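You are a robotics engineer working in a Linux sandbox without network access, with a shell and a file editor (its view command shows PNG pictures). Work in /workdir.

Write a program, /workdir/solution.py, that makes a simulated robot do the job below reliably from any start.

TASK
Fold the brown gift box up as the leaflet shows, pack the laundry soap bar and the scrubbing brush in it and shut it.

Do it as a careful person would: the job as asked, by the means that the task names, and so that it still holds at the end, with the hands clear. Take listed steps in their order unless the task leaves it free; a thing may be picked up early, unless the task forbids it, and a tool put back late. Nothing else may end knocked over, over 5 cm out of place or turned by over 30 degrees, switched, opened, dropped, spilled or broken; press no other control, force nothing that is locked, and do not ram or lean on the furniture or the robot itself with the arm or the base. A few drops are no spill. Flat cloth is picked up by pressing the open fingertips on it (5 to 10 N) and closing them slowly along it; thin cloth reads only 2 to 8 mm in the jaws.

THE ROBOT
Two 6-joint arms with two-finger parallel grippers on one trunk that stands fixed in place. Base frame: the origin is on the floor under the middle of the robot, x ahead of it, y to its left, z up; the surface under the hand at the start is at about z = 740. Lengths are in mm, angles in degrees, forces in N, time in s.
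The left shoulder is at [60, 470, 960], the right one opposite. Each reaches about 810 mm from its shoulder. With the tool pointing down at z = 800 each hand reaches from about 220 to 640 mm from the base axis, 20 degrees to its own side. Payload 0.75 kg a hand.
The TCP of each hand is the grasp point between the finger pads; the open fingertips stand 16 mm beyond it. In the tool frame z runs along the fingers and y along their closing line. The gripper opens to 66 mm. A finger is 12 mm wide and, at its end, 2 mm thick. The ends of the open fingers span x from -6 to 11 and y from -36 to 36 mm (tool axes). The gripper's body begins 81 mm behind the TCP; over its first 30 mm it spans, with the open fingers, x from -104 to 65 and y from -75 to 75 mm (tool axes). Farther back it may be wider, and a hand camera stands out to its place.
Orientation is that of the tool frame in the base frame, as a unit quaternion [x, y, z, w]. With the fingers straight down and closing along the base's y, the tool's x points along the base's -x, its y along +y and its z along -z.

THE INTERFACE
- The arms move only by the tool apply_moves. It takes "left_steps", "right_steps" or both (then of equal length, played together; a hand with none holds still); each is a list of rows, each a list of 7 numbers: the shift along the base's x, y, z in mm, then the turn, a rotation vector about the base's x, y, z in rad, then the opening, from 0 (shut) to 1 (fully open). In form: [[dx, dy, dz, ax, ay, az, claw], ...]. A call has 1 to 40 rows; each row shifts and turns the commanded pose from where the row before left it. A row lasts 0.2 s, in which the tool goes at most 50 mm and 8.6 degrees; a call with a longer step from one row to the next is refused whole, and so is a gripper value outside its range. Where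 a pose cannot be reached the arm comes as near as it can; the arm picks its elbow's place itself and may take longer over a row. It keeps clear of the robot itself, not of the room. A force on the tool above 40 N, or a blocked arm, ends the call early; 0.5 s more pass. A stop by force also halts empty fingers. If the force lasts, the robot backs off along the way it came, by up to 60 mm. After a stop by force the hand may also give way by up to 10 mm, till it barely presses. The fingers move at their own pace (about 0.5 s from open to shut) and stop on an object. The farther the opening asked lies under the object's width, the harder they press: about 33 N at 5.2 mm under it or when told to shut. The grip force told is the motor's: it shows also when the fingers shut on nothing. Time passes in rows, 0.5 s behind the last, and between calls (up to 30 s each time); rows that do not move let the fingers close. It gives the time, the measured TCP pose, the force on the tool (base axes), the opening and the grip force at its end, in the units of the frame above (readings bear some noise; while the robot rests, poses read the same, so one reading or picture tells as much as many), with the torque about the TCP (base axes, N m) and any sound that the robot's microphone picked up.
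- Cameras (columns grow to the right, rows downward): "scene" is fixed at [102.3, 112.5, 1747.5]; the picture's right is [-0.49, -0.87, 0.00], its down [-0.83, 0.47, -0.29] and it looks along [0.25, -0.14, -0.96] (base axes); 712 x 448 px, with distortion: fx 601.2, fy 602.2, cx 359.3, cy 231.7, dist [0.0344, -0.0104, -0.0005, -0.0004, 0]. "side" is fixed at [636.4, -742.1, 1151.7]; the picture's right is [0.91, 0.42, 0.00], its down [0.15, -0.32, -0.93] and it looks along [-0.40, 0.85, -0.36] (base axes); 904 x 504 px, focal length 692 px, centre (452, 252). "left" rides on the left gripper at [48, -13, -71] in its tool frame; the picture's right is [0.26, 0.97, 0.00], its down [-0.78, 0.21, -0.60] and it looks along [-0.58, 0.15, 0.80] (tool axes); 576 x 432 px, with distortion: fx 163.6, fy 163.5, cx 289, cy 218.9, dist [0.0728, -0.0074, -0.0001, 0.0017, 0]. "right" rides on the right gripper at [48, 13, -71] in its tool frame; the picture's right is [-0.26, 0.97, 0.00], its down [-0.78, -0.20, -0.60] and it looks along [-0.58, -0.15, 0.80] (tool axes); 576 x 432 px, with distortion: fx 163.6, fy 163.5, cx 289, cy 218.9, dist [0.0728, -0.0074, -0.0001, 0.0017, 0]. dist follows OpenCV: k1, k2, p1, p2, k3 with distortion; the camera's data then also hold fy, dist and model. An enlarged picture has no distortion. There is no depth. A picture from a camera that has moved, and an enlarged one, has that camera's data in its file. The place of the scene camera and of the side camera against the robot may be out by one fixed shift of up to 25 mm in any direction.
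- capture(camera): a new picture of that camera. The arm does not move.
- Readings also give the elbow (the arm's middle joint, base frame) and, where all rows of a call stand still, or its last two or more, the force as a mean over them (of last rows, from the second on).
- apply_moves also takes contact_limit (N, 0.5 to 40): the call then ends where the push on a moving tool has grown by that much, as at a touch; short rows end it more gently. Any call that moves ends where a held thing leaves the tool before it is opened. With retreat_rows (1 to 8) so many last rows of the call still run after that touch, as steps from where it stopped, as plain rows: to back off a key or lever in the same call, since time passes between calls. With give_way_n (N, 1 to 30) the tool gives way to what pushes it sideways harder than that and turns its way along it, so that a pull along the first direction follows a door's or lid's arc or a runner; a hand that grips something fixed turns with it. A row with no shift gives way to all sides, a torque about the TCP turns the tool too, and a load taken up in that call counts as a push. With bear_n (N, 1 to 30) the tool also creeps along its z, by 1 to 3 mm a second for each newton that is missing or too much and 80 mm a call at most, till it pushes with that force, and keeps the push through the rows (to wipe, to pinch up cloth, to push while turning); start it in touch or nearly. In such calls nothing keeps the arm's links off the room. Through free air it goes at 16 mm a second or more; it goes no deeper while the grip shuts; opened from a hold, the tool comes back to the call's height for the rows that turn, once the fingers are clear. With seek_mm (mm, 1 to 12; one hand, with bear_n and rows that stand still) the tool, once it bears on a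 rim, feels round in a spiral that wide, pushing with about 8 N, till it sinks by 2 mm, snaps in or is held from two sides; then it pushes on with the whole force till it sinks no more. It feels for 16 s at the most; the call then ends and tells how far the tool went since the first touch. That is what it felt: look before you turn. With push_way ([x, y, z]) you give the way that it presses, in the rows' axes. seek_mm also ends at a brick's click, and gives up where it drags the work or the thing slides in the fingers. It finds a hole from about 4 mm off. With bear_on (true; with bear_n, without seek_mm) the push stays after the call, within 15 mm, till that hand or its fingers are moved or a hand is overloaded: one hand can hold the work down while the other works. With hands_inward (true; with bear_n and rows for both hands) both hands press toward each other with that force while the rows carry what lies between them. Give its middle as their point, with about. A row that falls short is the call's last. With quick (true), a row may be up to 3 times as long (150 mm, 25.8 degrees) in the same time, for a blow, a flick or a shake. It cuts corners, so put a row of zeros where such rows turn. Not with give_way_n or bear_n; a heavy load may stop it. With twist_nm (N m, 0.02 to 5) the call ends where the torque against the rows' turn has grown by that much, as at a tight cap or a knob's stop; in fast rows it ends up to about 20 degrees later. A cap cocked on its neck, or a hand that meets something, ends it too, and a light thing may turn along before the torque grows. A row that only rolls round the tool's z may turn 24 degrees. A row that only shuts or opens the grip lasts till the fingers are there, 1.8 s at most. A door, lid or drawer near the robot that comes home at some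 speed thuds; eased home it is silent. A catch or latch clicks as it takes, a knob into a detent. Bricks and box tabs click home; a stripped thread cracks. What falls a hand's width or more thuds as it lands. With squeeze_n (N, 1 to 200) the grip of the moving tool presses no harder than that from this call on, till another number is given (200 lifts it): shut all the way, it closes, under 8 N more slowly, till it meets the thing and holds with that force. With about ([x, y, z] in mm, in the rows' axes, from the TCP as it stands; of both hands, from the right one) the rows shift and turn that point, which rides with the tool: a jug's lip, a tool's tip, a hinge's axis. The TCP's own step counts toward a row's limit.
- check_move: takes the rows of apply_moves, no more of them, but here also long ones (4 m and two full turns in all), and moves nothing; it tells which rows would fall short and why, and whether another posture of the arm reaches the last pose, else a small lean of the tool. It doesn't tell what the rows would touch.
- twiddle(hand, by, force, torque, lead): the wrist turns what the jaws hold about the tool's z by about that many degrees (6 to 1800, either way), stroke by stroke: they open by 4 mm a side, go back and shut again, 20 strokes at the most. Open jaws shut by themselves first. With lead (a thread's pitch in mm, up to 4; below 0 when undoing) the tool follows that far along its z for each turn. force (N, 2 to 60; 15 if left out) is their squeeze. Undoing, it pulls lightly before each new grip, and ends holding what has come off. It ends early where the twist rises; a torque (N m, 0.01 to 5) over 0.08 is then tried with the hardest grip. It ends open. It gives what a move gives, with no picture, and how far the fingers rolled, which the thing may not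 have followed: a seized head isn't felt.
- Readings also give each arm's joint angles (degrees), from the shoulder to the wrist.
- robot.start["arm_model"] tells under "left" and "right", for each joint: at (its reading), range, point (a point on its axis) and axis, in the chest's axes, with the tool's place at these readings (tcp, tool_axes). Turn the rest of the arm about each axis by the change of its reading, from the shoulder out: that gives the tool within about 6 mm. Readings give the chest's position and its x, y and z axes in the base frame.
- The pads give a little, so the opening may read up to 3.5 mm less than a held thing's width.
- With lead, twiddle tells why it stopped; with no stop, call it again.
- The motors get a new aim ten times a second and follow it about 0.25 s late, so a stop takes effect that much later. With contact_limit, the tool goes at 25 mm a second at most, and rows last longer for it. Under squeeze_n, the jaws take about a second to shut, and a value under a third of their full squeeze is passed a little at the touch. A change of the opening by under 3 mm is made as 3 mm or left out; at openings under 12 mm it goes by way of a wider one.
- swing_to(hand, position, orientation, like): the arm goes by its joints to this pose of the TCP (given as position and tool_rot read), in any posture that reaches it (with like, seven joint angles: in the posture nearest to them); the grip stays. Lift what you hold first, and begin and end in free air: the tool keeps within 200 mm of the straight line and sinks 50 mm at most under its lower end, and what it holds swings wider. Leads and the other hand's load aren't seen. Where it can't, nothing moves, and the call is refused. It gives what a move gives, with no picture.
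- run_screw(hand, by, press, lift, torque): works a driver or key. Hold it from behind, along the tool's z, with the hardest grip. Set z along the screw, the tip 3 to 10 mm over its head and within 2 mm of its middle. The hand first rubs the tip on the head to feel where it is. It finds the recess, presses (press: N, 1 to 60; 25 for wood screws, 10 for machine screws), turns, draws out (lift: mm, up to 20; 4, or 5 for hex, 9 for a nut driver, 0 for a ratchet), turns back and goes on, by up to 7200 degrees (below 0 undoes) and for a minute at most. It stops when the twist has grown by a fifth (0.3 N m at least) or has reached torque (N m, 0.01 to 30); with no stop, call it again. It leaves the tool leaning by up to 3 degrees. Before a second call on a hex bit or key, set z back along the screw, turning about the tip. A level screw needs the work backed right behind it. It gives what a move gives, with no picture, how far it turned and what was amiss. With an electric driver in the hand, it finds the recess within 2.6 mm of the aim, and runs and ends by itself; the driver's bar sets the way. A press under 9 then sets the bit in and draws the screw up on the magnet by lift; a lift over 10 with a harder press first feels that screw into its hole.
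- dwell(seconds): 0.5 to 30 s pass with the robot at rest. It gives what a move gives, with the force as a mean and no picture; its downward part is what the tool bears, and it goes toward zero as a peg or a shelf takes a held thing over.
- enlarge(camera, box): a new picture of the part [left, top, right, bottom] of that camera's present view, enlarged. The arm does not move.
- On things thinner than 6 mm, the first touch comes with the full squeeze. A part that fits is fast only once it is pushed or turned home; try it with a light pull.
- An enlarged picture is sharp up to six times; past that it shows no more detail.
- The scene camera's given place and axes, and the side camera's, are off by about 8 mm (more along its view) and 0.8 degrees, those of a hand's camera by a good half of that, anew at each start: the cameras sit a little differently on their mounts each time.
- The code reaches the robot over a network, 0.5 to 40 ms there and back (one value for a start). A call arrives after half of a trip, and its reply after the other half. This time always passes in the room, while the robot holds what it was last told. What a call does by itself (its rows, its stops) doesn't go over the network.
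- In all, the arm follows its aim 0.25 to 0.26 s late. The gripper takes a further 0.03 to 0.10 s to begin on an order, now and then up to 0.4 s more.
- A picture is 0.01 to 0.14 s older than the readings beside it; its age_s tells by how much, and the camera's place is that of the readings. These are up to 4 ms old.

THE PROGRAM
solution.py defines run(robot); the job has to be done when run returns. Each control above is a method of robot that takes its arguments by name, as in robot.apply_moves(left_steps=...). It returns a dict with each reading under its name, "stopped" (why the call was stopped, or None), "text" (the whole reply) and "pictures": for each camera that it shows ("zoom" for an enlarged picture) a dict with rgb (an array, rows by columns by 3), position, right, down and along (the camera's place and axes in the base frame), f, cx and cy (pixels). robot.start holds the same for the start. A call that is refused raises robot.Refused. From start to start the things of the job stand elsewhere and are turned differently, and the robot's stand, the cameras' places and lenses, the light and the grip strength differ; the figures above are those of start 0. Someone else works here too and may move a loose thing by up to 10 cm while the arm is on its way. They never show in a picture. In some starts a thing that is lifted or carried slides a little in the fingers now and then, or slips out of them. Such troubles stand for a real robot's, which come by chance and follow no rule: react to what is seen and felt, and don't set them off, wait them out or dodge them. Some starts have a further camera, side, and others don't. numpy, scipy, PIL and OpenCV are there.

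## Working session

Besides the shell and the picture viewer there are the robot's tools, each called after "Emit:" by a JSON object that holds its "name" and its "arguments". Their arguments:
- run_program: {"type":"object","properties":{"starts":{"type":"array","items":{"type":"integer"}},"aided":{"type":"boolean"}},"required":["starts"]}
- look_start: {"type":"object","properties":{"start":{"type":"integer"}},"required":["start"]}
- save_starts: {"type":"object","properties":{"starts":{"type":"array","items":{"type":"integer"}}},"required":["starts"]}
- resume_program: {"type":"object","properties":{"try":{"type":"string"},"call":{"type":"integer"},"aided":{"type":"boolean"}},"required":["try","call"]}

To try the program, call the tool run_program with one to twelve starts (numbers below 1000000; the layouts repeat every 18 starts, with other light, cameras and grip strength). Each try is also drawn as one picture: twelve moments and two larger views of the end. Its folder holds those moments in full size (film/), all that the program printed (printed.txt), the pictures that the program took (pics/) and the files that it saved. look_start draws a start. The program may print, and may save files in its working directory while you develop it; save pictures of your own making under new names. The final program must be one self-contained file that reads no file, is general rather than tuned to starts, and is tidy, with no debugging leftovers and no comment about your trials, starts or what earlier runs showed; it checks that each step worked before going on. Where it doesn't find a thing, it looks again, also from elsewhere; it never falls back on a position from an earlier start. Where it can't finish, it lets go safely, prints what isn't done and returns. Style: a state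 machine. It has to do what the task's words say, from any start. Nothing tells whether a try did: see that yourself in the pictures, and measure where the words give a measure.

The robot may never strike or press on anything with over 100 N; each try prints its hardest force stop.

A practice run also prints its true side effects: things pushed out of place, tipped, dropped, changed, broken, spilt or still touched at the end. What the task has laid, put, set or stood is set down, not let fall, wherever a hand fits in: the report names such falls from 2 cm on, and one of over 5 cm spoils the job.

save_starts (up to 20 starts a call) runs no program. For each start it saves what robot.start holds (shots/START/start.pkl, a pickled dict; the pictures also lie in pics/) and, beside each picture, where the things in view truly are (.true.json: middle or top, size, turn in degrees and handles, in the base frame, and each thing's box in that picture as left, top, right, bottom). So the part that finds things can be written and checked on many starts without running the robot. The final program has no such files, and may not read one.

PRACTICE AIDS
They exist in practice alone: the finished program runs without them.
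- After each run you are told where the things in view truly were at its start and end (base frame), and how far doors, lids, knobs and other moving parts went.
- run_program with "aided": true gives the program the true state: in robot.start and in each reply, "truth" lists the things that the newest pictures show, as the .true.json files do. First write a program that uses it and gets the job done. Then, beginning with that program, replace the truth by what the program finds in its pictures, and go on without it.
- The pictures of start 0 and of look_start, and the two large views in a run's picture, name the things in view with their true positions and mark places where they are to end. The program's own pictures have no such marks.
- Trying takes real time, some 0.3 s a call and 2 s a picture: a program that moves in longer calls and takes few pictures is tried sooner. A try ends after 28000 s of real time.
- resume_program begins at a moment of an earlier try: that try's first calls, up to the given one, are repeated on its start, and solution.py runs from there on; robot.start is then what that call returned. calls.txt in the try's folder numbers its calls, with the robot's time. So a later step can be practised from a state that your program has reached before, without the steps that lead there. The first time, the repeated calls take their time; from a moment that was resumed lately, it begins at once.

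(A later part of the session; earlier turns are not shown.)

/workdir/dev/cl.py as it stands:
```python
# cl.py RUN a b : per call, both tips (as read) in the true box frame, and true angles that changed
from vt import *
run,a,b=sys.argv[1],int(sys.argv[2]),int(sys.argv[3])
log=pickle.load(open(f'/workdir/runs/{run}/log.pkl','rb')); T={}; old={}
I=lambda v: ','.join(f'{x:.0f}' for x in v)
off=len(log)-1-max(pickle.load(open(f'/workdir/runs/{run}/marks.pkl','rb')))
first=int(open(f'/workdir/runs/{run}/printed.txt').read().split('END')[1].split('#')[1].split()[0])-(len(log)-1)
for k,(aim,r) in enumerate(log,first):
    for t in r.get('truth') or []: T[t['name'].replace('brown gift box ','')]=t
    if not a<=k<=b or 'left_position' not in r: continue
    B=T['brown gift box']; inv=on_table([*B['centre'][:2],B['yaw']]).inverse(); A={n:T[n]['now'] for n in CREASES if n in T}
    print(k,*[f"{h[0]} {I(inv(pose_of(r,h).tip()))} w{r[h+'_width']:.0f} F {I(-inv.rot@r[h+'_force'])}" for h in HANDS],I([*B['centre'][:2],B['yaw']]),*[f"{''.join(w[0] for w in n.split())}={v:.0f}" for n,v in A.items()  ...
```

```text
truly, at the end (base frame, mm): brown gift box middle [377.0, 3.0, 741.0], turned -30.0 degrees; laundry soap bar middle [410.0, -13.0, 757.0], turned 58.0 degrees; brown gift box inside top [378.0, 5.0, 743.0], turned -30.0 degrees; scrubbing brush middle [357.0, 28.0, 758.0], turned 59.0 degrees; brown gift box wall top middle [340.0, -60.0, 799.0], turned to 88.9 degrees (shut 90.0, open 0.0); brown gift box left lid wing middle [305.0, 51.0, 773.0], turned to 91.6 degrees (shut 90.0, open 0.0); brown gift box left side middle [299.0, 49.0, 770.0], turned to 91.3 degrees (shut 90.0, open 0.0); brown gift box left back ear middle [361.0, 98.0, 769.0], turned to 89.5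 degrees (shut 90.0, open 0.0); brown gift box front wall middle [338.0, -63.0, 770.0], turned to 89.5 degrees (shut 90.0, open 0.0); brown gift box inner wall middle [342.0, -57.0, 771.0], turned to 90.4 degrees (shut 90.0, open 0.0); brown gift box left front ear middle [287.0, -29.0, 769.0], turned to 89.6 degrees (shut 90.0, open 0.0); brown gift box lid flap middle [344.0, -53.0, 768.0], turned to 85.1 degrees (shut 90.0, open 0.0); brown gift box right front ear middle [394.0, -91.0, 770.0], turned to 89.6 degrees (shut 90.0, open 0.0); brown gift box lid middle [380.0, 10.0, 795.0], turned to 94.7 degrees (shut 90.0, open 0.0); brown gift box back wall middle [416.0, 70.0, 770.0], turned to 87.9 degrees (shut 90.0, open 0.0); brown gift box right lid wing middle [453.0, -36.0, 773.0], turned to 93.7 degrees (shut 90.0, open 0.0)
truly, parts that move: brown gift box left back ear turns from 90 (shut) to 0 (open) degrees: 0 at the start, -78.7 to 172 on the way, 89.5 at the end; brown gift box left side turns from 90 (shut) to 0 (open) degrees: 0 at the start, 0 to 161.4 on the way, 91.3 at the end; brown gift box back wall turns from 90 (shut) to 0 (open) degrees: -0 at the start, -1.4 to 90.5 on the way, 87.9 at the end; brown gift box left lid wing turns from 90 (shut) to 0 (open) degrees: 0 at the start, 0 to 172 on the way, 91.6 at the end; brown gift box left front ear turns from 90 (shut) to 0 (open) degrees: -0 at the start, -78.8 to 172 on the way, 89.6 at the end; brown gift box inner wall turns from 90 (shut) to 0 (open) degrees: -0 at the start, -0 to 109.9 on the way, 90.4 at the end; brown gift box wall top turns from 90 (shut) to 0 (open) degrees: -0 at the start, -0.4 to 92.1 on the way, 88.9 at the end; brown gift box lid turns from 90 (shut) to 0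 (open) degrees: 0 at the start, -0.6 to 94.7 on the way, 94.7 at the end

start 78: the program ran to its end; ended at 1096 s after 838 calls; force stops 1, the hardest at 40 N; side effects: none; picture: runs/081_start78/film.png
truly, at the start (base frame, mm): brown gift box middle [366.0, 19.0, 741.0], turned -17.0 degrees; laundry soap bar middle [292.0, -232.0, 754.0], turned 177.0 degrees; brown gift box inside top [367.0, 21.0, 743.0], turned -17.0 degrees; scrubbing brush middle [474.0, -276.0, 755.0], turned -43.0 degrees; brown gift box left side middle [251.0, 54.0, 741.0], turned to 0.0 degrees (shut 90.0, open 0.0); brown gift box front wall middle [335.0, -81.0, 741.0], turned to -0.0 degrees (shut 90.0, open 0.0); brown gift box back wall middle [397.0, 120.0, 741.0], turned to -0.0 degrees (shut 90.0, open 0.0); brown gift box wall top middle [326.0, -112.0, 741.0], turned to -0.0 degrees (shut 90.0, open 0.0); brown gift box right side middle [481.0, -16.0, 741.0], turned to -0.0 degrees (shut 90.0, open 0.0); brown gift box inner wall middle [317.0, -142.0, 741.0], turned to -0.0 degrees (shut 90.0, open 0.0); brown gift box left front ear middle [221.0, -44.0, 741.0], turned to -0.0 degrees (shut 90.0, open 0.0); brown gift box left back ear middle [281.0, 152.0, 741.0], turned to 0.0 degrees (shut 90.0, open 0.0); brown gift box right front ear middle [451.0, -114.0, 741.0], turned to -0.0 degrees (shut 90.0, open 0.0); brown gift box right back ear middle [511.0, 82.0, 741.0], turned to 0.0 degrees (shut 90.0, open 0.0); brown gift box lid middle [426.0, 216.0, 741.0], turned to 0.0 degrees (shut 90.0, open 0.0); brown gift box left lid wing middle [323.0, 251.0, 741.0], turned to 0.0 degrees (shut 90.0, open 0.0)
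truly, at the end (base frame, mm): brown gift box middle [324.0, -33.0, 741.0], turned -29.0 degrees; laundry soap bar middle [359.0, -39.0, 757.0], turned -118.0 degrees; brown gift box inside top [325.0, -31.0, 743.0], turned -29.0 degrees; scrubbing brush middle [301.0, -3.0, 758.0], turned 62.0 degrees; brown gift box wall top middle [289.0, -97.0, 799.0], turned to 85.5 degrees (shut 90.0, open 0.0); brown gift box left back ear middle [306.0, 61.0, 769.0], turned to 89.5 degrees (shut 90.0, open 0.0); brown gift box left lid wing middle [251.0, 13.0, 773.0], turned to 92.3 degrees (shut 90.0, open 0.0); brown gift box left side middle [245.0, 11.0, 770.0], turned to 91.3 degrees (shut 90.0, open 0.0); brown gift box front wall middle [287.0, -100.0, 770.0], turned to 89.5 degrees (shut 90.0, open 0.0); brown gift box inner wall middle [291.0, -94.0, 771.0], turned to 93.7 degrees (shut 90.0, open 0.0); brown gift box lid flap middle [293.0, -90.0, 768.0], turned to 85.1 degrees (shut 90.0, open 0.0); brown gift box left front ear middle [235.0, -68.0, 769.0], turned to 89.6 degrees (shut 90.0, open 0.0); brown gift box lid middle [328.0, -27.0, 795.0], turned to 94.7 degrees (shut 90.0, open 0.0); brown gift box right front ear middle [343.0, -127.0, 770.0], turned to 89.6 degrees (shut 90.0, open 0.0); brown gift box back wall middle [361.0, 35.0, 770.0], turned to 87.9 degrees (shut 90.0, open 0.0); brown gift box right back ear middle [414.0, 2.0, 770.0], turned to 89.5 degrees (shut 90.0, open 0.0)
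truly, parts that move: brown gift box left side turns from 90 (shut) to 0 (open) degrees: 0 at the start, 0 to 161.7 on the way, 91.3 at the end; brown gift box front wall turns from 90 (shut) to 0 (open) degrees: -0 at the start, -0.1 to 90.6 on the way, 89.5 at the end; brown gift box back wall turns from 90 (shut) to 0 (open) degrees: -0 at the start, -1.5 to 90.5 on the way, 87.9 at the end; brown gift box wall top turns from 90 (shut) to 0 (open) degrees: -0 at the start, -0.6 to 88.6 on the way, 85.5 at the end; brown gift box right side turns from 90 (shut) to 0 (open) degrees: -0 at the start, -0 to 159 on the way, 89.7 at the end; brown gift box inner wall turns from 90 (shut) to 0 (open) degrees: -0 at the start, -0.1 to 110.3 on the way, 93.7 at the end; brown gift box left front ear turns from 90 (shut) to 0 (open) degrees: -0 at the start, -73.8 to 172 on the way, 89.6 at the end; brown gift box left back ear turns from 90 (shut) to 0 (open) degrees: 0 at the start, -73.9 to 172 on the way, 89.5 at the end

start 83: the program ran to its end; ended at 1071 s after 744 calls; force stops 0; side effects: none; picture: runs/081_start83/film.png
truly, at the start (base frame, mm): brown gift box middle [323.0, 115.0, 741.0], turned -170.0 degrees; laundry soap bar middle [389.0, -311.0, 754.0], turned 79.0 degrees; brown gift box inside top [323.0, 113.0, 743.0], turned -170.0 degrees; scrubbing brush middle [521.0, -266.0, 755.0], turned 75.0 degrees; brown gift box back wall middle [341.0, 11.0, 741.0], turned to -0.0 degrees (shut 90.0, open 0.0); brown gift box left side middle [441.0, 135.0, 741.0], turned to 0.0 degrees (shut 90.0, open 0.0); brown gift box left back ear middle [459.0, 34.0, 741.0], turned to 0.0 degrees (shut 90.0, open 0.0); brown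 gift box right side middle [204.0, 94.0, 741.0], turned to 0.0 degrees (shut 90.0, open 0.0); brown gift box front wall middle [305.0, 218.0, 741.0], turned to -0.0 degrees (shut 90.0, open 0.0); brown gift box right back ear middle [222.0, -7.0, 741.0], turned to 0.0 degrees (shut 90.0, open 0.0); brown gift box lid middle [358.0, -88.0, 741.0], turned to 0.0 degrees (shut 90.0, open 0.0); brown gift box wall top middle [299.0, 250.0, 741.0], turned to -0.0 degrees (shut 90.0, open 0.0); brown gift box left front ear middle [423.0, 236.0, 741.0], turned to -0.0 degrees (shut 90.0, open 0.0); brown gift box right front ear middle [187.0, 195.0, 741.0], turned to -0.0 degrees (shut 90.0, open 0.0); brown gift box left lid wing middle [466.0, -72.0, 741.0], turned to 0.0 degrees (shut 90.0, open 0.0); brown gift box lid flap middle [374.0, -182.0, 741.0], turned to 0.0 degrees (shut 90.0, open 0.0)
truly, at the end (base frame, mm): brown gift box middle [360.0, 62.0, 741.0], turned -142.0 degrees; laundry soap bar middle [333.0, 45.0, 757.0], turned -57.0 degrees; brown gift box inside top [361.0, 60.0, 743.0], turned -142.0 degrees; scrubbing brush middle [403.0, 77.0, 758.0], turned 129.0 degrees; brown gift box right lid wing middle [295.0, 5.0, 773.0], turned to 92.8 degrees (shut 90.0, open 0.0); brown gift box wall top middle [315.0, 120.0, 799.0], turned to 90.0 degrees (shut 90.0, open 0.0); brown gift box right side middle [288.0, 5.0, 770.0], turned to 89.8 degrees (shut 90.0, open 0.0); brown gift box right back ear middle [356.0, -34.0, 770.0], turned to 89.5 degrees (shut 90.0, open 0.0); brown gift box front wall middle [313.0, 122.0, 770.0], turned to 89.5 degrees (shut 90.0, open 0.0); brown gift box inner wall middle [317.0, 117.0, 770.0], turned to 89.4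 degrees (shut 90.0, open 0.0); brown gift box lid middle [365.0, 56.0, 795.0], turned to 94.7 degrees (shut 90.0, open 0.0); brown gift box lid flap middle [320.0, 113.0, 768.0], turned to 85.0 degrees (shut 90.0, open 0.0); brown gift box left front ear middle [363.0, 157.0, 769.0], turned to 89.6 degrees (shut 90.0, open 0.0); brown gift box right front ear middle [266.0, 81.0, 770.0], turned to 89.6 degrees (shut 90.0, open 0.0); brown gift box back wall middle [408.0, 1.0, 770.0], turned to 87.9 degrees (shut 90.0, open 0.0); brown gift box left lid wing middle [430.0, 110.0, 773.0], turned to 95.5 degrees (shut 90.0, open 0.0)
truly, parts that move: brown gift box back wall turns from 90 (shut) to 0 (open) degrees: -0 at the start, -1.2 to 90.4 on the way, 87.9 at the end; brown gift box left side turns from 90 (shut) to 0 (open) degrees: 0 at the start, 0 to 161.4 on the way, 91.3 at the end; brown gift box left back ear turns from 90 (shut) to 0 (open) degrees: 0 at the start, -78.9 to 172 on the way, 90 at the end; brown gift box right side turns from 90 (shut) to 0 (open) degrees: 0 at the start, 0 to 159 on the way, 89.8 at the end; brown gift box front wall turns from 90 (shut) to 0 (open) degrees: -0 at the start, -0.1 to 90.5 on the way, 89.5 at the end; brown gift box right back ear turns from 90 (shut) to 0 (open) degrees: 0 at the start, -70.6 to 172 on the way, 89.5 at the end; brown gift box lid turns from 90 (shut) to 0 (open) degrees: 0 at the start, -0.2 to 94.7 on the way, 94.7 at the end; brown gift box wall top turns from 90 (shut) to 0 (open) degrees: -0 at the start, -0 to 98.2 on the way, 90 at the end

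start 87: the program ran to its end; ended at 1027 s after 750 calls; force stops 0; side effects: none; picture: runs/081_start87/film.png
truly, at the start (base frame, mm): brown gift box middle [398.0, 59.0, 741.0], turned 38.0 degrees; laundry soap bar middle [357.0, -330.0, 754.0], turned 12.0 degrees; brown gift box inside top [397.0, 60.0, 743.0], turned 38.0 degrees; scrubbing brush middle [336.0, -225.0, 755.0], turned 8.0 degrees; brown gift box left back ear middle [240.0, 65.0, 741.0], turned to 0.0 degrees (shut 90.0, open 0.0); brown gift box back wall middle [333.0, 141.0, 741.0], turned to -0.0 degrees (shut 90.0, open 0.0); brown gift box left side middle [303.0, -16.0, 741.0], turned to 0.0 degrees (shut 90.0, open 0.0); brown gift box left lid wing middle [184.0, 156.0, 741.0], turned to 0.0 degrees (shut 90.0, open 0.0); brown gift box lid middle [271.0, 220.0, 741.0], turned to -0.0 degrees (shut 90.0, open 0.0); brown gift box left front ear middle [367.0, -96.0, 741.0], turned to -0.0 degrees (shut 90.0, open 0.0); brown gift box inner wall middle [502.0, -74.0, 741.0], turned to -0.0 degrees (shut 90.0, open 0.0); brown gift box wall top middle [483.0, -49.0, 741.0], turned to -0.0 degrees (shut 90.0, open 0.0); brown gift box right back ear middle [429.0, 213.0, 741.0], turned to 0.0 degrees (shut 90.0, open 0.0); brown gift box front wall middle [463.0, -24.0, 741.0], turned to -0.0 degrees (shut 90.0, open 0.0); brown gift box right side middle [493.0, 133.0, 741.0], turned to -0.0 degrees (shut 90.0, open 0.0); brown gift box right lid wing middle [355.0, 290.0, 741.0], turned to 0.0 degrees (shut 90.0, open 0.0)
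truly, at the end (base frame, mm): brown gift box middle [400.0, 3.0, 741.0], turned -39.0 degrees; laundry soap bar middle [430.0, -15.0, 757.0], turned 51.0 degrees; brown gift box inside top [401.0, 4.0, 743.0], turned -39.0 degrees; scrubbing brush middle [382.0, 34.0, 758.0], turned -128.0 degrees; brown gift box wall top middle [354.0, -54.0, 798.0], turned to 90.6 degrees (shut 90.0, open 0.0); brown gift box left lid wing middle [337.0, 61.0, 773.0], turned to 95.2 degrees (shut 90.0, open 0.0); brown gift box left side middle [330.0, 61.0, 770.0], turned to 90.5 degrees (shut 90.0, open 0.0); brown gift box front wall middle [351.0, -56.0, 770.0], turned to 89.5 degrees (shut 90.0, open 0.0); brown gift box left back ear middle [399.0, 99.0, 770.0], turned to 89.5 degrees (shut 90.0, open 0.0); brown gift box inner wall middle [356.0, -51.0, 770.0], turned to 88.7 degrees (shut 90.0, open 0.0); brown gift box right front ear middle [402.0, -93.0, 770.0], turned to 89.6 degrees (shut 90.0, open 0.0); brown gift box lid flap middle [359.0, -47.0, 768.0], turned to 85.1 degrees (shut 90.0, open 0.0); brown gift box left front ear middle [306.0, -14.0, 770.0], turned to 89.6 degrees (shut 90.0, open 0.0); brown gift box lid middle [405.0, 9.0, 795.0], turned to 94.7 degrees (shut 90.0, open 0.0); brown gift box back wall middle [449.0, 63.0, 770.0], turned to 87.9 degrees (shut 90.0, open 0.0); brown gift box right lid wing middle [469.0, -48.0, 773.0], turned to 93.0 degrees (shut 90.0, open 0.0)
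truly, parts that move: brown gift box left back ear turns from 90 (shut) to 0 (open) degrees: 0 at the start, -78 to 172 on the way, 89.5 at the end; brown gift box back wall turns from 90 (shut) to 0 (open) degrees: -0 at the start, -1.4 to 90.5 on the way, 87.9 at the end; brown gift box left side turns from 90 (shut) to 0 (open) degrees: 0 at the start, 0 to 161.2 on the way, 90.5 at the end; brown gift box left lid wing turns from 90 (shut) to 0 (open) degrees: 0 at the start, 0 to 172 on the way, 95.2 at the end; brown gift box lid turns from 90 (shut) to 0 (open) degrees: -0 at the start, -0.6 to 94.7 on the way, 94.7 at the end; brown gift box left front ear turns from 90 (shut) to 0 (open) degrees: -0 at the start, -78 to 172 on the way, 89.6 at the end; brown gift box inner wall turns from 90 (shut) to 0 (open) degrees: -0 at the start, -0 to 109.4 on the way, 88.7 at the end; brown gift box wall top turns from 90 (shut) to 0 (open) degrees: -0 at the start, -0 to 97.7 on the way, 90.6 at the end

start 89: the program ran to its end; ended at 1257 s after 878 calls; force stops 2, the hardest at 46 N; side effects: none; picture: runs/081_start89/film.png
truly, at the start (base frame, mm): brown gift box middle [349.0, 199.0, 741.0], turned 74.0 degrees; laundry soap bar middle [448.0, -23.0, 754.0], turned -142.0 degrees; brown gift box inside top [348.0, 199.0, 743.0], turned 74.0 degrees; scrubbing brush middle [604.0, -97.0, 755.0], turned -167.0 degrees; brown gift box right side middle [383.0, 314.0, 741.0], turned to -0.0 degrees (shut 90.0, open 0.0); brown gift box right back ear middle [284.0, 342.0, 741.0], turned to 0.0 degrees (shut 90.0, open 0.0); brown gift box back wall middle [248.0, 228.0, 741.0], turned to -0.0 degrees (shut 90.0, open 0.0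); brown gift box right front ear middle [481.0, 285.0, 741.0], turned to -0.0 degrees (shut 90.0, open 0.0); brown gift box front wall middle [451.0, 169.0, 741.0], turned to -0.0 degrees (shut 90.0, open 0.0); brown gift box right lid wing middle [179.0, 361.0, 741.0], turned to 0.0 degrees (shut 90.0, open 0.0); brown gift box lid middle [152.0, 256.0, 741.0], turned to -0.0 degrees (shut 90.0, open 0.0); brown gift box wall top middle [481.0, 161.0, 741.0], turned to -0.0 degrees (shut 90.0, open 0.0); brown gift box left side middle [316.0, 83.0, 741.0], turned to 0.0 degrees (shut 90.0, open 0.0); brown gift box left back ear middle [218.0, 112.0, 741.0], turned to 0.0 degrees (shut 90.0, open 0.0); brown gift box inner wall middle [511.0, 152.0, 741.0], turned to -0.0 degrees (shut 90.0, open 0.0); leaflet middle [496.0, 563.0, 873.0], turned -43.0 degrees
truly, at the end (base frame, mm): brown gift box middle [412.0, 40.0, 741.0], turned -21.0 degrees; laundry soap bar middle [447.0, 36.0, 757.0], turned -109.0 degrees; scrubbing brush middle [384.0, 62.0, 758.0], turned -113.0 degrees; brown gift box wall top middle [386.0, -29.0, 798.0], turned to 91.5 degrees (shut 90.0, open 0.0); brown gift box left back ear middle [380.0, 131.0, 770.0], turned to 89.5 degrees (shut 90.0, open 0.0); brown gift box left lid wing middle [333.0, 75.0, 773.0], turned to 91.4 degrees (shut 90.0, open 0.0); brown gift box left side middle [326.0, 73.0, 770.0], turned to 90.3 degrees (shut 90.0, open 0.0); brown gift box left front ear middle [328.0, -7.0, 770.0], turned to 89.6 degrees (shut 90.0, open 0.0); brown gift box front wall middle [385.0, -32.0, 770.0], turned to 89.5 degrees (shut 90.0, open 0.0); brown gift box inner wall middle [387.0, -25.0, 770.0], turned to 87.8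 degrees (shut 90.0, open 0.0); brown gift box lid flap middle [389.0, -21.0, 768.0], turned to 85.1 degrees (shut 90.0, open 0.0); brown gift box lid middle [414.0, 47.0, 795.0], turned to 94.7 degrees (shut 90.0, open 0.0); brown gift box back wall middle [439.0, 113.0, 770.0], turned to 87.9 degrees (shut 90.0, open 0.0); brown gift box right front ear middle [444.0, -50.0, 769.0], turned to 89.6 degrees (shut 90.0, open 0.0); brown gift box right back ear middle [495.0, 87.0, 769.0], turned to 89.5 degrees (shut 90.0, open 0.0); brown gift box right lid wing middle [493.0, 15.0, 773.0], turned to 95.2 degrees (shut 90.0, open 0.0)
truly, parts that move: brown gift box right side turns from 90 (shut) to 0 (open) degrees: -0 at the start, -0 to 161.3 on the way, 91.3 at the end; brown gift box right back ear turns from 90 (shut) to 0 (open) degrees: 0 at the start, -78.4 to 169.9 on the way, 89.5 at the end; brown gift box back wall turns from 90 (shut) to 0 (open) degrees: -0 at the start, -5 to 90.5 on the way, 87.9 at the end; brown gift box right front ear turns from 90 (shut) to 0 (open) degrees: -0 at the start, -78.4 to 172 on the way, 89.6 at the end; brown gift box front wall turns from 90 (shut) to 0 (open) degrees: -0 at the start, -0.1 to 90.5 on the way, 89.5 at the end; brown gift box right lid wing turns from 90 (shut) to 0 (open) degrees: 0 at the start, 0 to 172 on the way, 95.2 at the end; brown gift box lid turns from 90 (shut) to 0 (open) degrees: -0 at the start, -0.7 to 94.7 on the way, 94.7 at the end; brown gift box wall top turns from 90 (shut) to 0 (open) degrees: -0 at the start, -0 to 98.4 on the way, 91.5 at the end

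start 99: the program ran to its end; ended at 759 s after 556 calls; force stops 0; side effects: gift box lid is still touched; gift box right dust is still touched; picture: runs/081_start99/film.png
truly, at the start (base frame, mm): brown gift box middle [405.0, 123.0, 741.0], turned 78.0 degrees; laundry soap bar middle [567.0, -108.0, 754.0], turned -90.0 degrees; brown gift box inside top [403.0, 124.0, 743.0], turned 78.0 degrees; scrubbing brush middle [696.0, -181.0, 755.0], turned 119.0 degrees; brown gift box back wall middle [302.0, 146.0, 741.0], turned to -0.0 degrees (shut 90.0, open 0.0); brown gift box lid middle [204.0, 167.0, 741.0], turned to -0.0 degrees (shut 90.0, open 0.0); brown gift box left back ear middle [279.0, 28.0, 741.0], turned to 0.0 degrees (shut 90.0, open 0.0); brown gift box left lid wing middle [178.0, 62.0, 741.0], turned to 0.0 degrees (shut 90.0, open 0.0); brown gift box left side middle [379.0, 6.0, 741.0], turned to 0.0 degrees (shut 90.0, open 0.0); brown gift box lid flap middle [111.0, 188.0, 741.0], turned to 0.0 degrees (shut 90.0, open 0.0); brown gift box right lid wing middle [224.0, 274.0, 741.0], turned to 0.0 degrees (shut 90.0, open 0.0); brown gift box right back ear middle [330.0, 262.0, 741.0], turned to 0.0 degrees (shut 90.0, open 0.0); brown gift box right side middle [431.0, 241.0, 741.0], turned to -0.0 degrees (shut 90.0, open 0.0); brown gift box front wall middle [508.0, 101.0, 741.0], turned to -0.0 degrees (shut 90.0, open 0.0); brown gift box left front ear middle [479.0, -16.0, 741.0], turned to -0.0 degrees (shut 90.0, open 0.0); brown gift box wall top middle [539.0, 94.0, 741.0], turned to -0.0 degrees (shut 90.0, open 0.0)
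truly, at the end (base frame, mm): brown gift box middle [327.0, -163.0, 86.0], turned -147.0 degrees; laundry soap bar middle [658.0, -323.0, 754.0], turned -166.0 degrees; scrubbing brush middle [696.0, -181.0, 755.0], turned 119.0 degrees
truly, parts that move: brown gift box back wall turns from 90 (shut) to 0 (open) degrees: -0 at the start, -2.8 to 3.5 on the way, 1.9 at the end; brown gift box lid turns from 90 (shut) to 0 (open) degrees: -0 at the start, -1.7 to 0.8 on the way, 0 at the end; brown gift box left back ear turns from 90 (shut) to 0 (open) degrees: 0 at the start, -32.2 to 172 on the way, 92.8 at the end; brown gift box left lid wing turns from 90 (shut) to 0 (open) degrees: 0 at the start, 0 to 0.2 on the way, 0.2 at the end; brown gift box left side turns from 90 (shut) to 0 (open) degrees: 0 at the start, 0 to 150.1 on the way, 89.6 at the end; brown gift box lid flap turns from 90 (shut) to 0 (open) degrees: 0 at the start, 0 to 0.3 on the way, 0.3 at the end; brown gift box right lid wing turns from 90 (shut) to 0 (open) degrees: 0 at the start, 0 to 1.1 on the way, 1.1 at the end; brown gift box right back ear turns from 90 (shut) to 0 (open) degrees: 0 at the start, -78.9 to 172 on the way, 64.2 at the end

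start 80: the program ran to its end; ended at 994 s after 751 calls; force stops 0; side effects: none; picture: runs/081_start80/film.png
truly, at the start (base frame, mm): brown gift box middle [372.0, -11.0, 741.0], turned -12.0 degrees; laundry soap bar middle [309.0, -365.0, 754.0], turned -177.0 degrees; brown gift box inside top [372.0, -9.0, 743.0], turned -12.0 degrees; scrubbing brush middle [487.0, -254.0, 755.0], turned -123.0 degrees; brown gift box back wall middle [394.0, 92.0, 741.0], turned to -0.0 degrees (shut 90.0, open 0.0); brown gift box left side middle [254.0, 15.0, 741.0], turned to 0.0 degrees (shut 90.0, open 0.0); brown gift box left back ear middle [276.0, 115.0, 741.0], turned to 0.0 degrees (shut 90.0, open 0.0); brown gift box front wall middle [350.0, -114.0, 741.0], turned to -0.0 degrees (shut 90.0, open 0.0); brown gift box right side middle [489.0, -36.0, 741.0], turned to -0.0 degrees (shut 90.0, open 0.0); brown gift box right back ear middle [511.0, 64.0, 741.0], turned to 0.0 degrees (shut 90.0, open 0.0); brown gift box lid middle [415.0, 190.0, 741.0], turned to 0.0 degrees (shut 90.0, open 0.0); brown gift box left front ear middle [233.0, -86.0, 741.0], turned to -0.0 degrees (shut 90.0, open 0.0); brown gift box wall top middle [343.0, -145.0, 741.0], turned to -0.0 degrees (shut 90.0, open 0.0); brown gift box left lid wing middle [310.0, 216.0, 741.0], turned to 0.0 degrees (shut 90.0, open 0.0); brown gift box right front ear middle [468.0, -136.0, 741.0], turned to -0.0 degrees (shut 90.0, open 0.0); brown gift box inner wall middle [336.0, -176.0, 741.0], turned to -0.0 degrees (shut 90.0, open 0.0)
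truly, at the end (base frame, mm): brown gift box middle [353.0, 11.0, 741.0], turned -30.0 degrees; laundry soap bar middle [388.0, 2.0, 757.0], turned -120.0 degrees; brown gift box inside top [354.0, 12.0, 743.0], turned -30.0 degrees; scrubbing brush middle [322.0, 30.0, 758.0], turned -122.0 degrees; brown gift box wall top middle [316.0, -53.0, 799.0], turned to 89.8 degrees (shut 90.0, open 0.0); brown gift box left back ear middle [336.0, 105.0, 770.0], turned to 89.5 degrees (shut 90.0, open 0.0); brown gift box left lid wing middle [280.0, 58.0, 773.0], turned to 91.9 degrees (shut 90.0, open 0.0); brown gift box left side middle [274.0, 56.0, 770.0], turned to 90.0 degrees (shut 90.0, open 0.0); brown gift box front wall middle [315.0, -56.0, 770.0], turned to 89.5 degrees (shut 90.0, open 0.0); brown gift box inner wall middle [318.0, -50.0, 770.0], turned to 89.5 degrees (shut 90.0, open 0.0); brown gift box lid flap middle [321.0, -46.0, 768.0], turned to 85.1 degrees (shut 90.0, open 0.0); brown gift box left front ear middle [263.0, -22.0, 770.0], turned to 89.6 degrees (shut 90.0, open 0.0); brown gift box lid middle [356.0, 17.0, 795.0], turned to 94.7 degrees (shut 90.0, open 0.0); brown gift box right front ear middle [370.0, -84.0, 769.0], turned to 89.6 degrees (shut 90.0, open 0.0); brown gift box back wall middle [392.0, 78.0, 770.0], turned to 87.9 degrees (shut 90.0, open 0.0); brown gift box right lid wing middle [429.0, -28.0, 773.0], turned to 94.3 degrees (shut 90.0, open 0.0)
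truly, parts that move: brown gift box back wall turns from 90 (shut) to 0 (open) degrees: -0 at the start, -1.3 to 90.4 on the way, 87.9 at the end; brown gift box left side turns from 90 (shut) to 0 (open) degrees: 0 at the start, 0 to 160.6 on the way, 90 at the end; brown gift box left back ear turns from 90 (shut) to 0 (open) degrees: 0 at the start, -75.6 to 172 on the way, 89.5 at the end; brown gift box front wall turns from 90 (shut) to 0 (open) degrees: -0 at the start, -0.1 to 90.6 on the way, 89.5 at the end; brown gift box right side turns from 90 (shut) to 0 (open) degrees: -0 at the start, -0 to 158.6 on the way, 91.3 at the end; brown gift box right back ear turns from 90 (shut) to 0 (open) degrees: 0 at the start, -70.1 to 172 on the way, 89.5 at the end; brown gift box lid turns from 90 (shut) to 0 (open) degrees: 0 at the start, -0.6 to 94.7 on the way, 94.7 at the end; brown gift box left front ear turns from 90 (shut) to 0 (open) degrees: -0 at the start, -75.7 to 172 on the way, 89.6 at the end
```

```bash
cd /workdir; grep -E 'TROUBLE' runs/081_start*/printed.txt | sed -E 's/runs.081_start//; s/.printed.txt: +TROUBLE//; s/\(the readings.* t=/t=/' | cut -c1-130; grep -E '^==|done|TROUBLE' runs/081_start99/printed.txt | sed -E 's/ p bar=[^|]*//; s/ +/ /g' | cut -c1-150 | tail -24
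```

```text
77 stopped in row 1 (right hand): the force on the tool passed its limit at 46 N t=432 #318 (396,35,-35) 
78 stopped in row 4 (right hand): the force on the tool passed its limit at 40 N t=290 #239 (413,48,66) bw=-0.0 l=0.0 rs=92 rbe=71
78 the soap bar has been moved t=970 #735 (304,-29,-75) 
86 the brush has been moved t=1024 #785 (407,32,179) 
87 the soap bar is not between the fingers t=940 #680 (398,2,-39)  p bar=359,-331,754,12,0
89 the brush has been moved t=35 #28 (349,199,74) 
89 stopped in row 3 (left hand): the force on the tool passed its limit at 40 N t=109 #86 (350,202,74) ls=5.4
89 stopped in row 2 (left hand): the force on the tool passed its limit at 46 N t=904 #636 (408,0,-9) llw=10
91 no place on the table suits the next step t=650 #467 (474,58,153) 
91 no place on the table suits the next step t=657 #471 (474,58,153) 
91 no place on the table suits the next step t=664 #475 (474,58,153) 
91 no place on the table suits the next step t=671 #479 (474,58,153) 
91 no place on the table suits the next step t=677 #483 (474,58,153) 
99 the soap bar has been moved t=10 #7 (405,123,78) 
99 the box is not to be seen t=746 #540 (326,-163,-147^165) 
99 the box is not to be seen t=750 #544 (326,-163,-147^165) 
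99 the box is not to be seen t=753 #548 (327,-163,-147^165) 
99 the box is not to be seen t=756 #552 (327,-163,-147^165) 
99 the box is not to be seen t=759 #556 (327,-163,-147^165) 
== Move to 480,-60,18 cpu 125
== Carry box right cost 1.4 z -2,2,-10 tip -93,0,37
 done t=577 #413 (471,-61,20) ls=87 lfe=92 lbe=93 rs=92 rfe=92? rbe=89 rlw=1.0| err 7,4,-0 
== Nick inner wall right cost 1.0 z 2,1,-10 tip 14,-169,3
 done t=609 #439 (471,-61,20) iw=6.7 ls=87 lfe=92 lbe=93 rs=92 rfe=92 rbe=89 rlw=1.0?| err 8,4,-0 
== RaiseFront front wall right cost 1.1 z 2,4,-9 tip -1,-199,11 anchor 0,45,3 -0,-5,-9
 done t=643 #468 (475,-66,20) fw=38 wt=1.4 iw=9 ls=87 lfe=92 lbe=93 rs=92 rfe=92? rbe=89 rlw=1.0?| err 8,5,-0 
== Move to 390,-30,351 cpu 148
== Carry box right cost 0.3 z 0,0,-10 tip -94,0,37
 done t=675 #479 (382,-35,-9) fw=37 wt=1.3 iw=9 ls=87 lfe=92 lbe=93 rs=92? rfe=92 rbe=89 rlw=1.0?| err 7,4,-0 
== RollOver inner wall right cost 2.7 z -2,4,-9 tip 51,-194,51 anchor 55,120,3 1,-2,-10
 done t=726 #522 (380,-44,-15) fw=90 wt=87 iw=92 ls=89 lfe=90 lbe=93 rs=89 rfe=90 rbe=89 rlw=1.0?| err 7,4,0 
== SeatTabs tabs right cost 0.0 z 0,0,-10 tip -25,-71,61
 done t=746 #540 (326,-163,-147^165) fw=90? wt=92? iw=87? bw=1.9? ls=90? lfe=90? lbe=93? rs=91? rfe=90? rbe=64? rlw=1.1?| err 61,123,132 
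 TROUBLE the box is not to be seen t=746 #540 (326,-163,-147^165) 
 done t=750 #544 (326,-163,-147^165) fw=90? wt=92? iw=87? bw=1.9? ls=90? lfe=90? lbe=93? rs=91? rfe=90? rbe=64? rlw=1.1?| err 61,123,132 
 TROUBLE the box is not to be seen t=750 #544 (326,-163,-147^165) 
 done t=753 #548 (327,-163,-147^165) fw=90? wt=92? iw=87? bw=1.9? ls=90? lfe=90? lbe=93? rs=91? rfe=90? rbe=64? rlw=1.1?| err 60,123,132 
 TROUBLE the box is not to be seen t=753 #548 (327,-163,-147^165) 
 done t=756 #552 (327,-163,-147^165) fw=90? wt=92? iw=87? bw=1.9? ls=90? lfe=90? lbe=93? rs=91? rfe=90? rbe=64? rlw=1.1?| err 60,123,132 
 TROUBLE the box is not to be seen t=756 #552 (327,-163,-147^165) 
 done t=759 #556 (327,-163,-147^165) fw=90? wt=92? iw=87? bw=1.9? ls=90? lfe=90? lbe=93? rs=91? rfe=90? rbe=64? rlw=1.1?| err 60,123,132 
 TROUBLE the box is not to be seen t=759 #556 (327,-163,-147^165) 
Not done: roll the front wall over the ears and lock its tabs; fold the lid's wings and flap; raise the back wall; pack the soap bar and the brush; sh
```

```bash
cd /workdir/dev && timeout 100 python3 cl.py 081_start99 524 538 | cut -c1-150; head -3 ../runs/081_start99/printed.txt | cut -c1-200; grep edge ../runs/081_start99/printed.txt | cut -c1-150; cat tr.py; timeout 100 python3 tr.py 081_start99 533 538 | cut -c1-220
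```

```text
525 l -186,425,308 w0 F -0,1,2 r -24,-71,67 w0 F 0,-1,-1 380,-44,-15 fw=90 wt=87 iw=92 bw=-0 l=0 lf=0 ls=89 lfe=90 lbe=93 llw=0 rs=89 rfe=90 rbe=89 rl
526 l -188,421,308 w0 F -1,0,2 r -25,-71,61 w0 F 4,5,-6 383,-41,-15
527 l -188,421,308 w0 F 0,0,2 r -25,-71,60 w0 F 2,5,-24 383,-41,-15 wt=89 iw=91 bw=-1 lfe=91 rfe=91
528 l -188,421,308 w0 F -1,1,3 r -27,-74,59 w0 F 1,7,-27 383,-41,-15 wt=90 iw=90
529 l -195,419,308 w0 F 0,1,2 r -28,-79,57 w0 F 5,9,-31 382,-42,-16 wt=91 iw=88
530 l -243,409,308 w0 F -1,0,4 r -18,-85,33 w0 F -0,0,-2 366,-58,-24 fw=90 wt=92 iw=87 lfe=90 rfe=90
531 l -175,504,308 w0 F 0,-0,2 r 34,-1,27 w0 F 1,2,-2 293,-119,-21 l=-2
532 l 43,583,308 w0 F -0,1,3 r 16,47,29 w0 F 4,4,-4 308,-170,4 bw=2 l=-0 rbe=60
533 l 21,582,308 w0 F -0,0,3 r 12,38,27 w0 F 3,2,-2 310,-168,2 bw=-0 rbe=65
534 l 45,584,308 w0 F -0,1,3 r 20,45,29 w0 F 3,6,-4 306,-171,4 bw=2
535 l 45,584,308 w0 F -0,0,3 r 19,45,29 w0 F -0,0,-3 306,-171,4
536 l -309,-495,308 w0 F 0,-0,3 r -27,-36,100 w0 F 1,1,4 321,-169,-147
537 l -139,-283,209 w0 F 0,0,-2 r 31,-33,216 w0 F 4,2,-0 326,-163,-147
   edge 136,136,45 -792,-204 leaflet 600,296,29
   done t=5 #4 (405,123,78)  p bar=567,-108,754,-90,0 brush=696,-181,755,119,0 | err 3,8,-0 
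   edge 130,130,45 -792,-208 leaflet 600,280,29 soap bar 572,-92,90 brush 704,-164,123
   edge 136,136,45 -792,-204 leaflet 600,296,29
   edge 130,130,45 -792,-208 leaflet 600,280,29 soap bar 572,-92,90 brush 704,-164,123
# tr.py RUN a b : raw truth of the box per call
from vt import *
run,a,b=sys.argv[1],int(sys.argv[2]),int(sys.argv[3])
log=pickle.load(open(f'/workdir/runs/{run}/log.pkl','rb'))
first=int(open(f'/workdir/runs/{run}/printed.txt').read().split('END')[1].split('#')[1].split()[0])-(len(log)-1)
for k,(aim,r) in enumerate(log,first):
    if a<=k<=b:
        for t in r.get('truth') or []:
            if t['name'] in ('brown gift box','laundry soap bar','scrubbing brush') or (len(sys.argv)>4 and sys.argv[4] in t['name']): print(k,{x:(np.round(v,1).tolist() if not isinstance(v,str) else v[-14:]) for x,v in t.items() if x in('name','centre','yaw','tilt','now','size')})
        print('   ',{x:r[x] for x in r if x in('left_position','right_position','right_width','stopped')})
533 {'name': 'brown gift box', 'centre': [310.0, -168.0, 680.0], 'size': [183.0, 153.0, 3.0], 'yaw': 2.0, 'tilt': 38}
533 {'name': 'undry soap bar', 'centre': [658.0, -323.0, 754.0], 'size': [105.0, 48.0, 28.0], 'yaw': -166.0, 'tilt': 0}
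533 {'name': 'crubbing brush', 'centre': [696.0, -181.0, 755.0], 'size': [100.0, 44.0, 31.0], 'yaw': 119.0, 'tilt': 0}
    {'stopped': None, 'left_position': [311.3, 414.1, 1064.0], 'right_position': [322.4, -131.0, 782.8], 'right_width': 0.0}
534 {'name': 'brown gift box', 'centre': [306.0, -171.0, 687.0], 'size': [183.0, 153.0, 3.0], 'yaw': 4.0, 'tilt': 33}
534 {'name': 'undry soap bar', 'centre': [658.0, -323.0, 754.0], 'size': [105.0, 48.0, 28.0], 'yaw': -166.0, 'tilt': 0}
534 {'name': 'crubbing brush', 'centre': [696.0, -181.0, 755.0], 'size': [100.0, 44.0, 31.0], 'yaw': 119.0, 'tilt': 0}
    {'stopped': None, 'left_position': [311.3, 414.1, 1064.0], 'right_position': [324.0, -126.2, 784.9], 'right_width': 0.0}
535 {'name': 'brown gift box', 'centre': [306.0, -171.0, 687.0], 'size': [183.0, 153.0, 3.0], 'yaw': 4.0, 'tilt': 33}
535 {'name': 'undry soap bar', 'centre': [658.0, -323.0, 754.0], 'size': [105.0, 48.0, 28.0], 'yaw': -166.0, 'tilt': 0}
535 {'name': 'crubbing brush', 'centre': [696.0, -181.0, 755.0], 'size': [100.0, 44.0, 31.0], 'yaw': 119.0, 'tilt': 0}
    {'stopped': None, 'left_position': [311.3, 414.1, 1064.0], 'right_position': [323.9, -125.8, 785.0], 'right_width': 0.0}
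536 {'name': 'brown gift box', 'centre': [321.0, -169.0, 83.0], 'size': [183.0, 153.0, 3.0], 'yaw': -147.0, 'tilt': 167}
536 {'name': 'undry soap bar', 'centre': [658.0, -323.0, 754.0], 'size': [105.0, 48.0, 28.0], 'yaw': -166.0, 'tilt': 0}
536 {'name': 'crubbing brush', 'centre': [696.0, -181.0, 755.0], 'size': [100.0, 44.0, 31.0], 'yaw': 119.0, 'tilt': 0}
    {'stopped': None, 'left_position': [311.3, 414.1, 1064.0], 'right_position': [325.8, -124.8, 855.7], 'right_width': 0.0}
537 {'name': 'brown gift box', 'centre': [326.0, -163.0, 86.0], 'size': [183.0, 153.0, 3.0], 'yaw': -147.0, 'tilt': 165}
537 {'name': 'undry soap bar', 'centre': [658.0, -323.0, 754.0], 'size': [105.0, 48.0, 28.0], 'yaw': -166.0, 'tilt': 0}
537 {'name': 'crubbing brush', 'centre': [696.0, -181.0, 755.0], 'size': [100.0, 44.0, 31.0], 'yaw': 119.0, 'tilt': 0}
    {'stopped': None, 'left_position': [284.3, 155.4, 963.3], 'right_position': [277.5, -158.6, 970.0], 'right_width': 0.0}
538 {'name': 'brown gift box', 'centre': [326.0, -163.0, 86.0], 'size': [183.0, 153.0, 3.0], 'yaw': -147.0, 'tilt': 165}
538 {'name': 'undry soap bar', 'centre': [658.0, -323.0, 754.0], 'size': [105.0, 48.0, 28.0], 'yaw': -166.0, 'tilt': 0}
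538 {'name': 'crubbing brush', 'centre': [696.0, -181.0, 755.0], 'size': [100.0, 44.0, 31.0], 'yaw': 119.0, 'tilt': 0}
    {'stopped': None}
```

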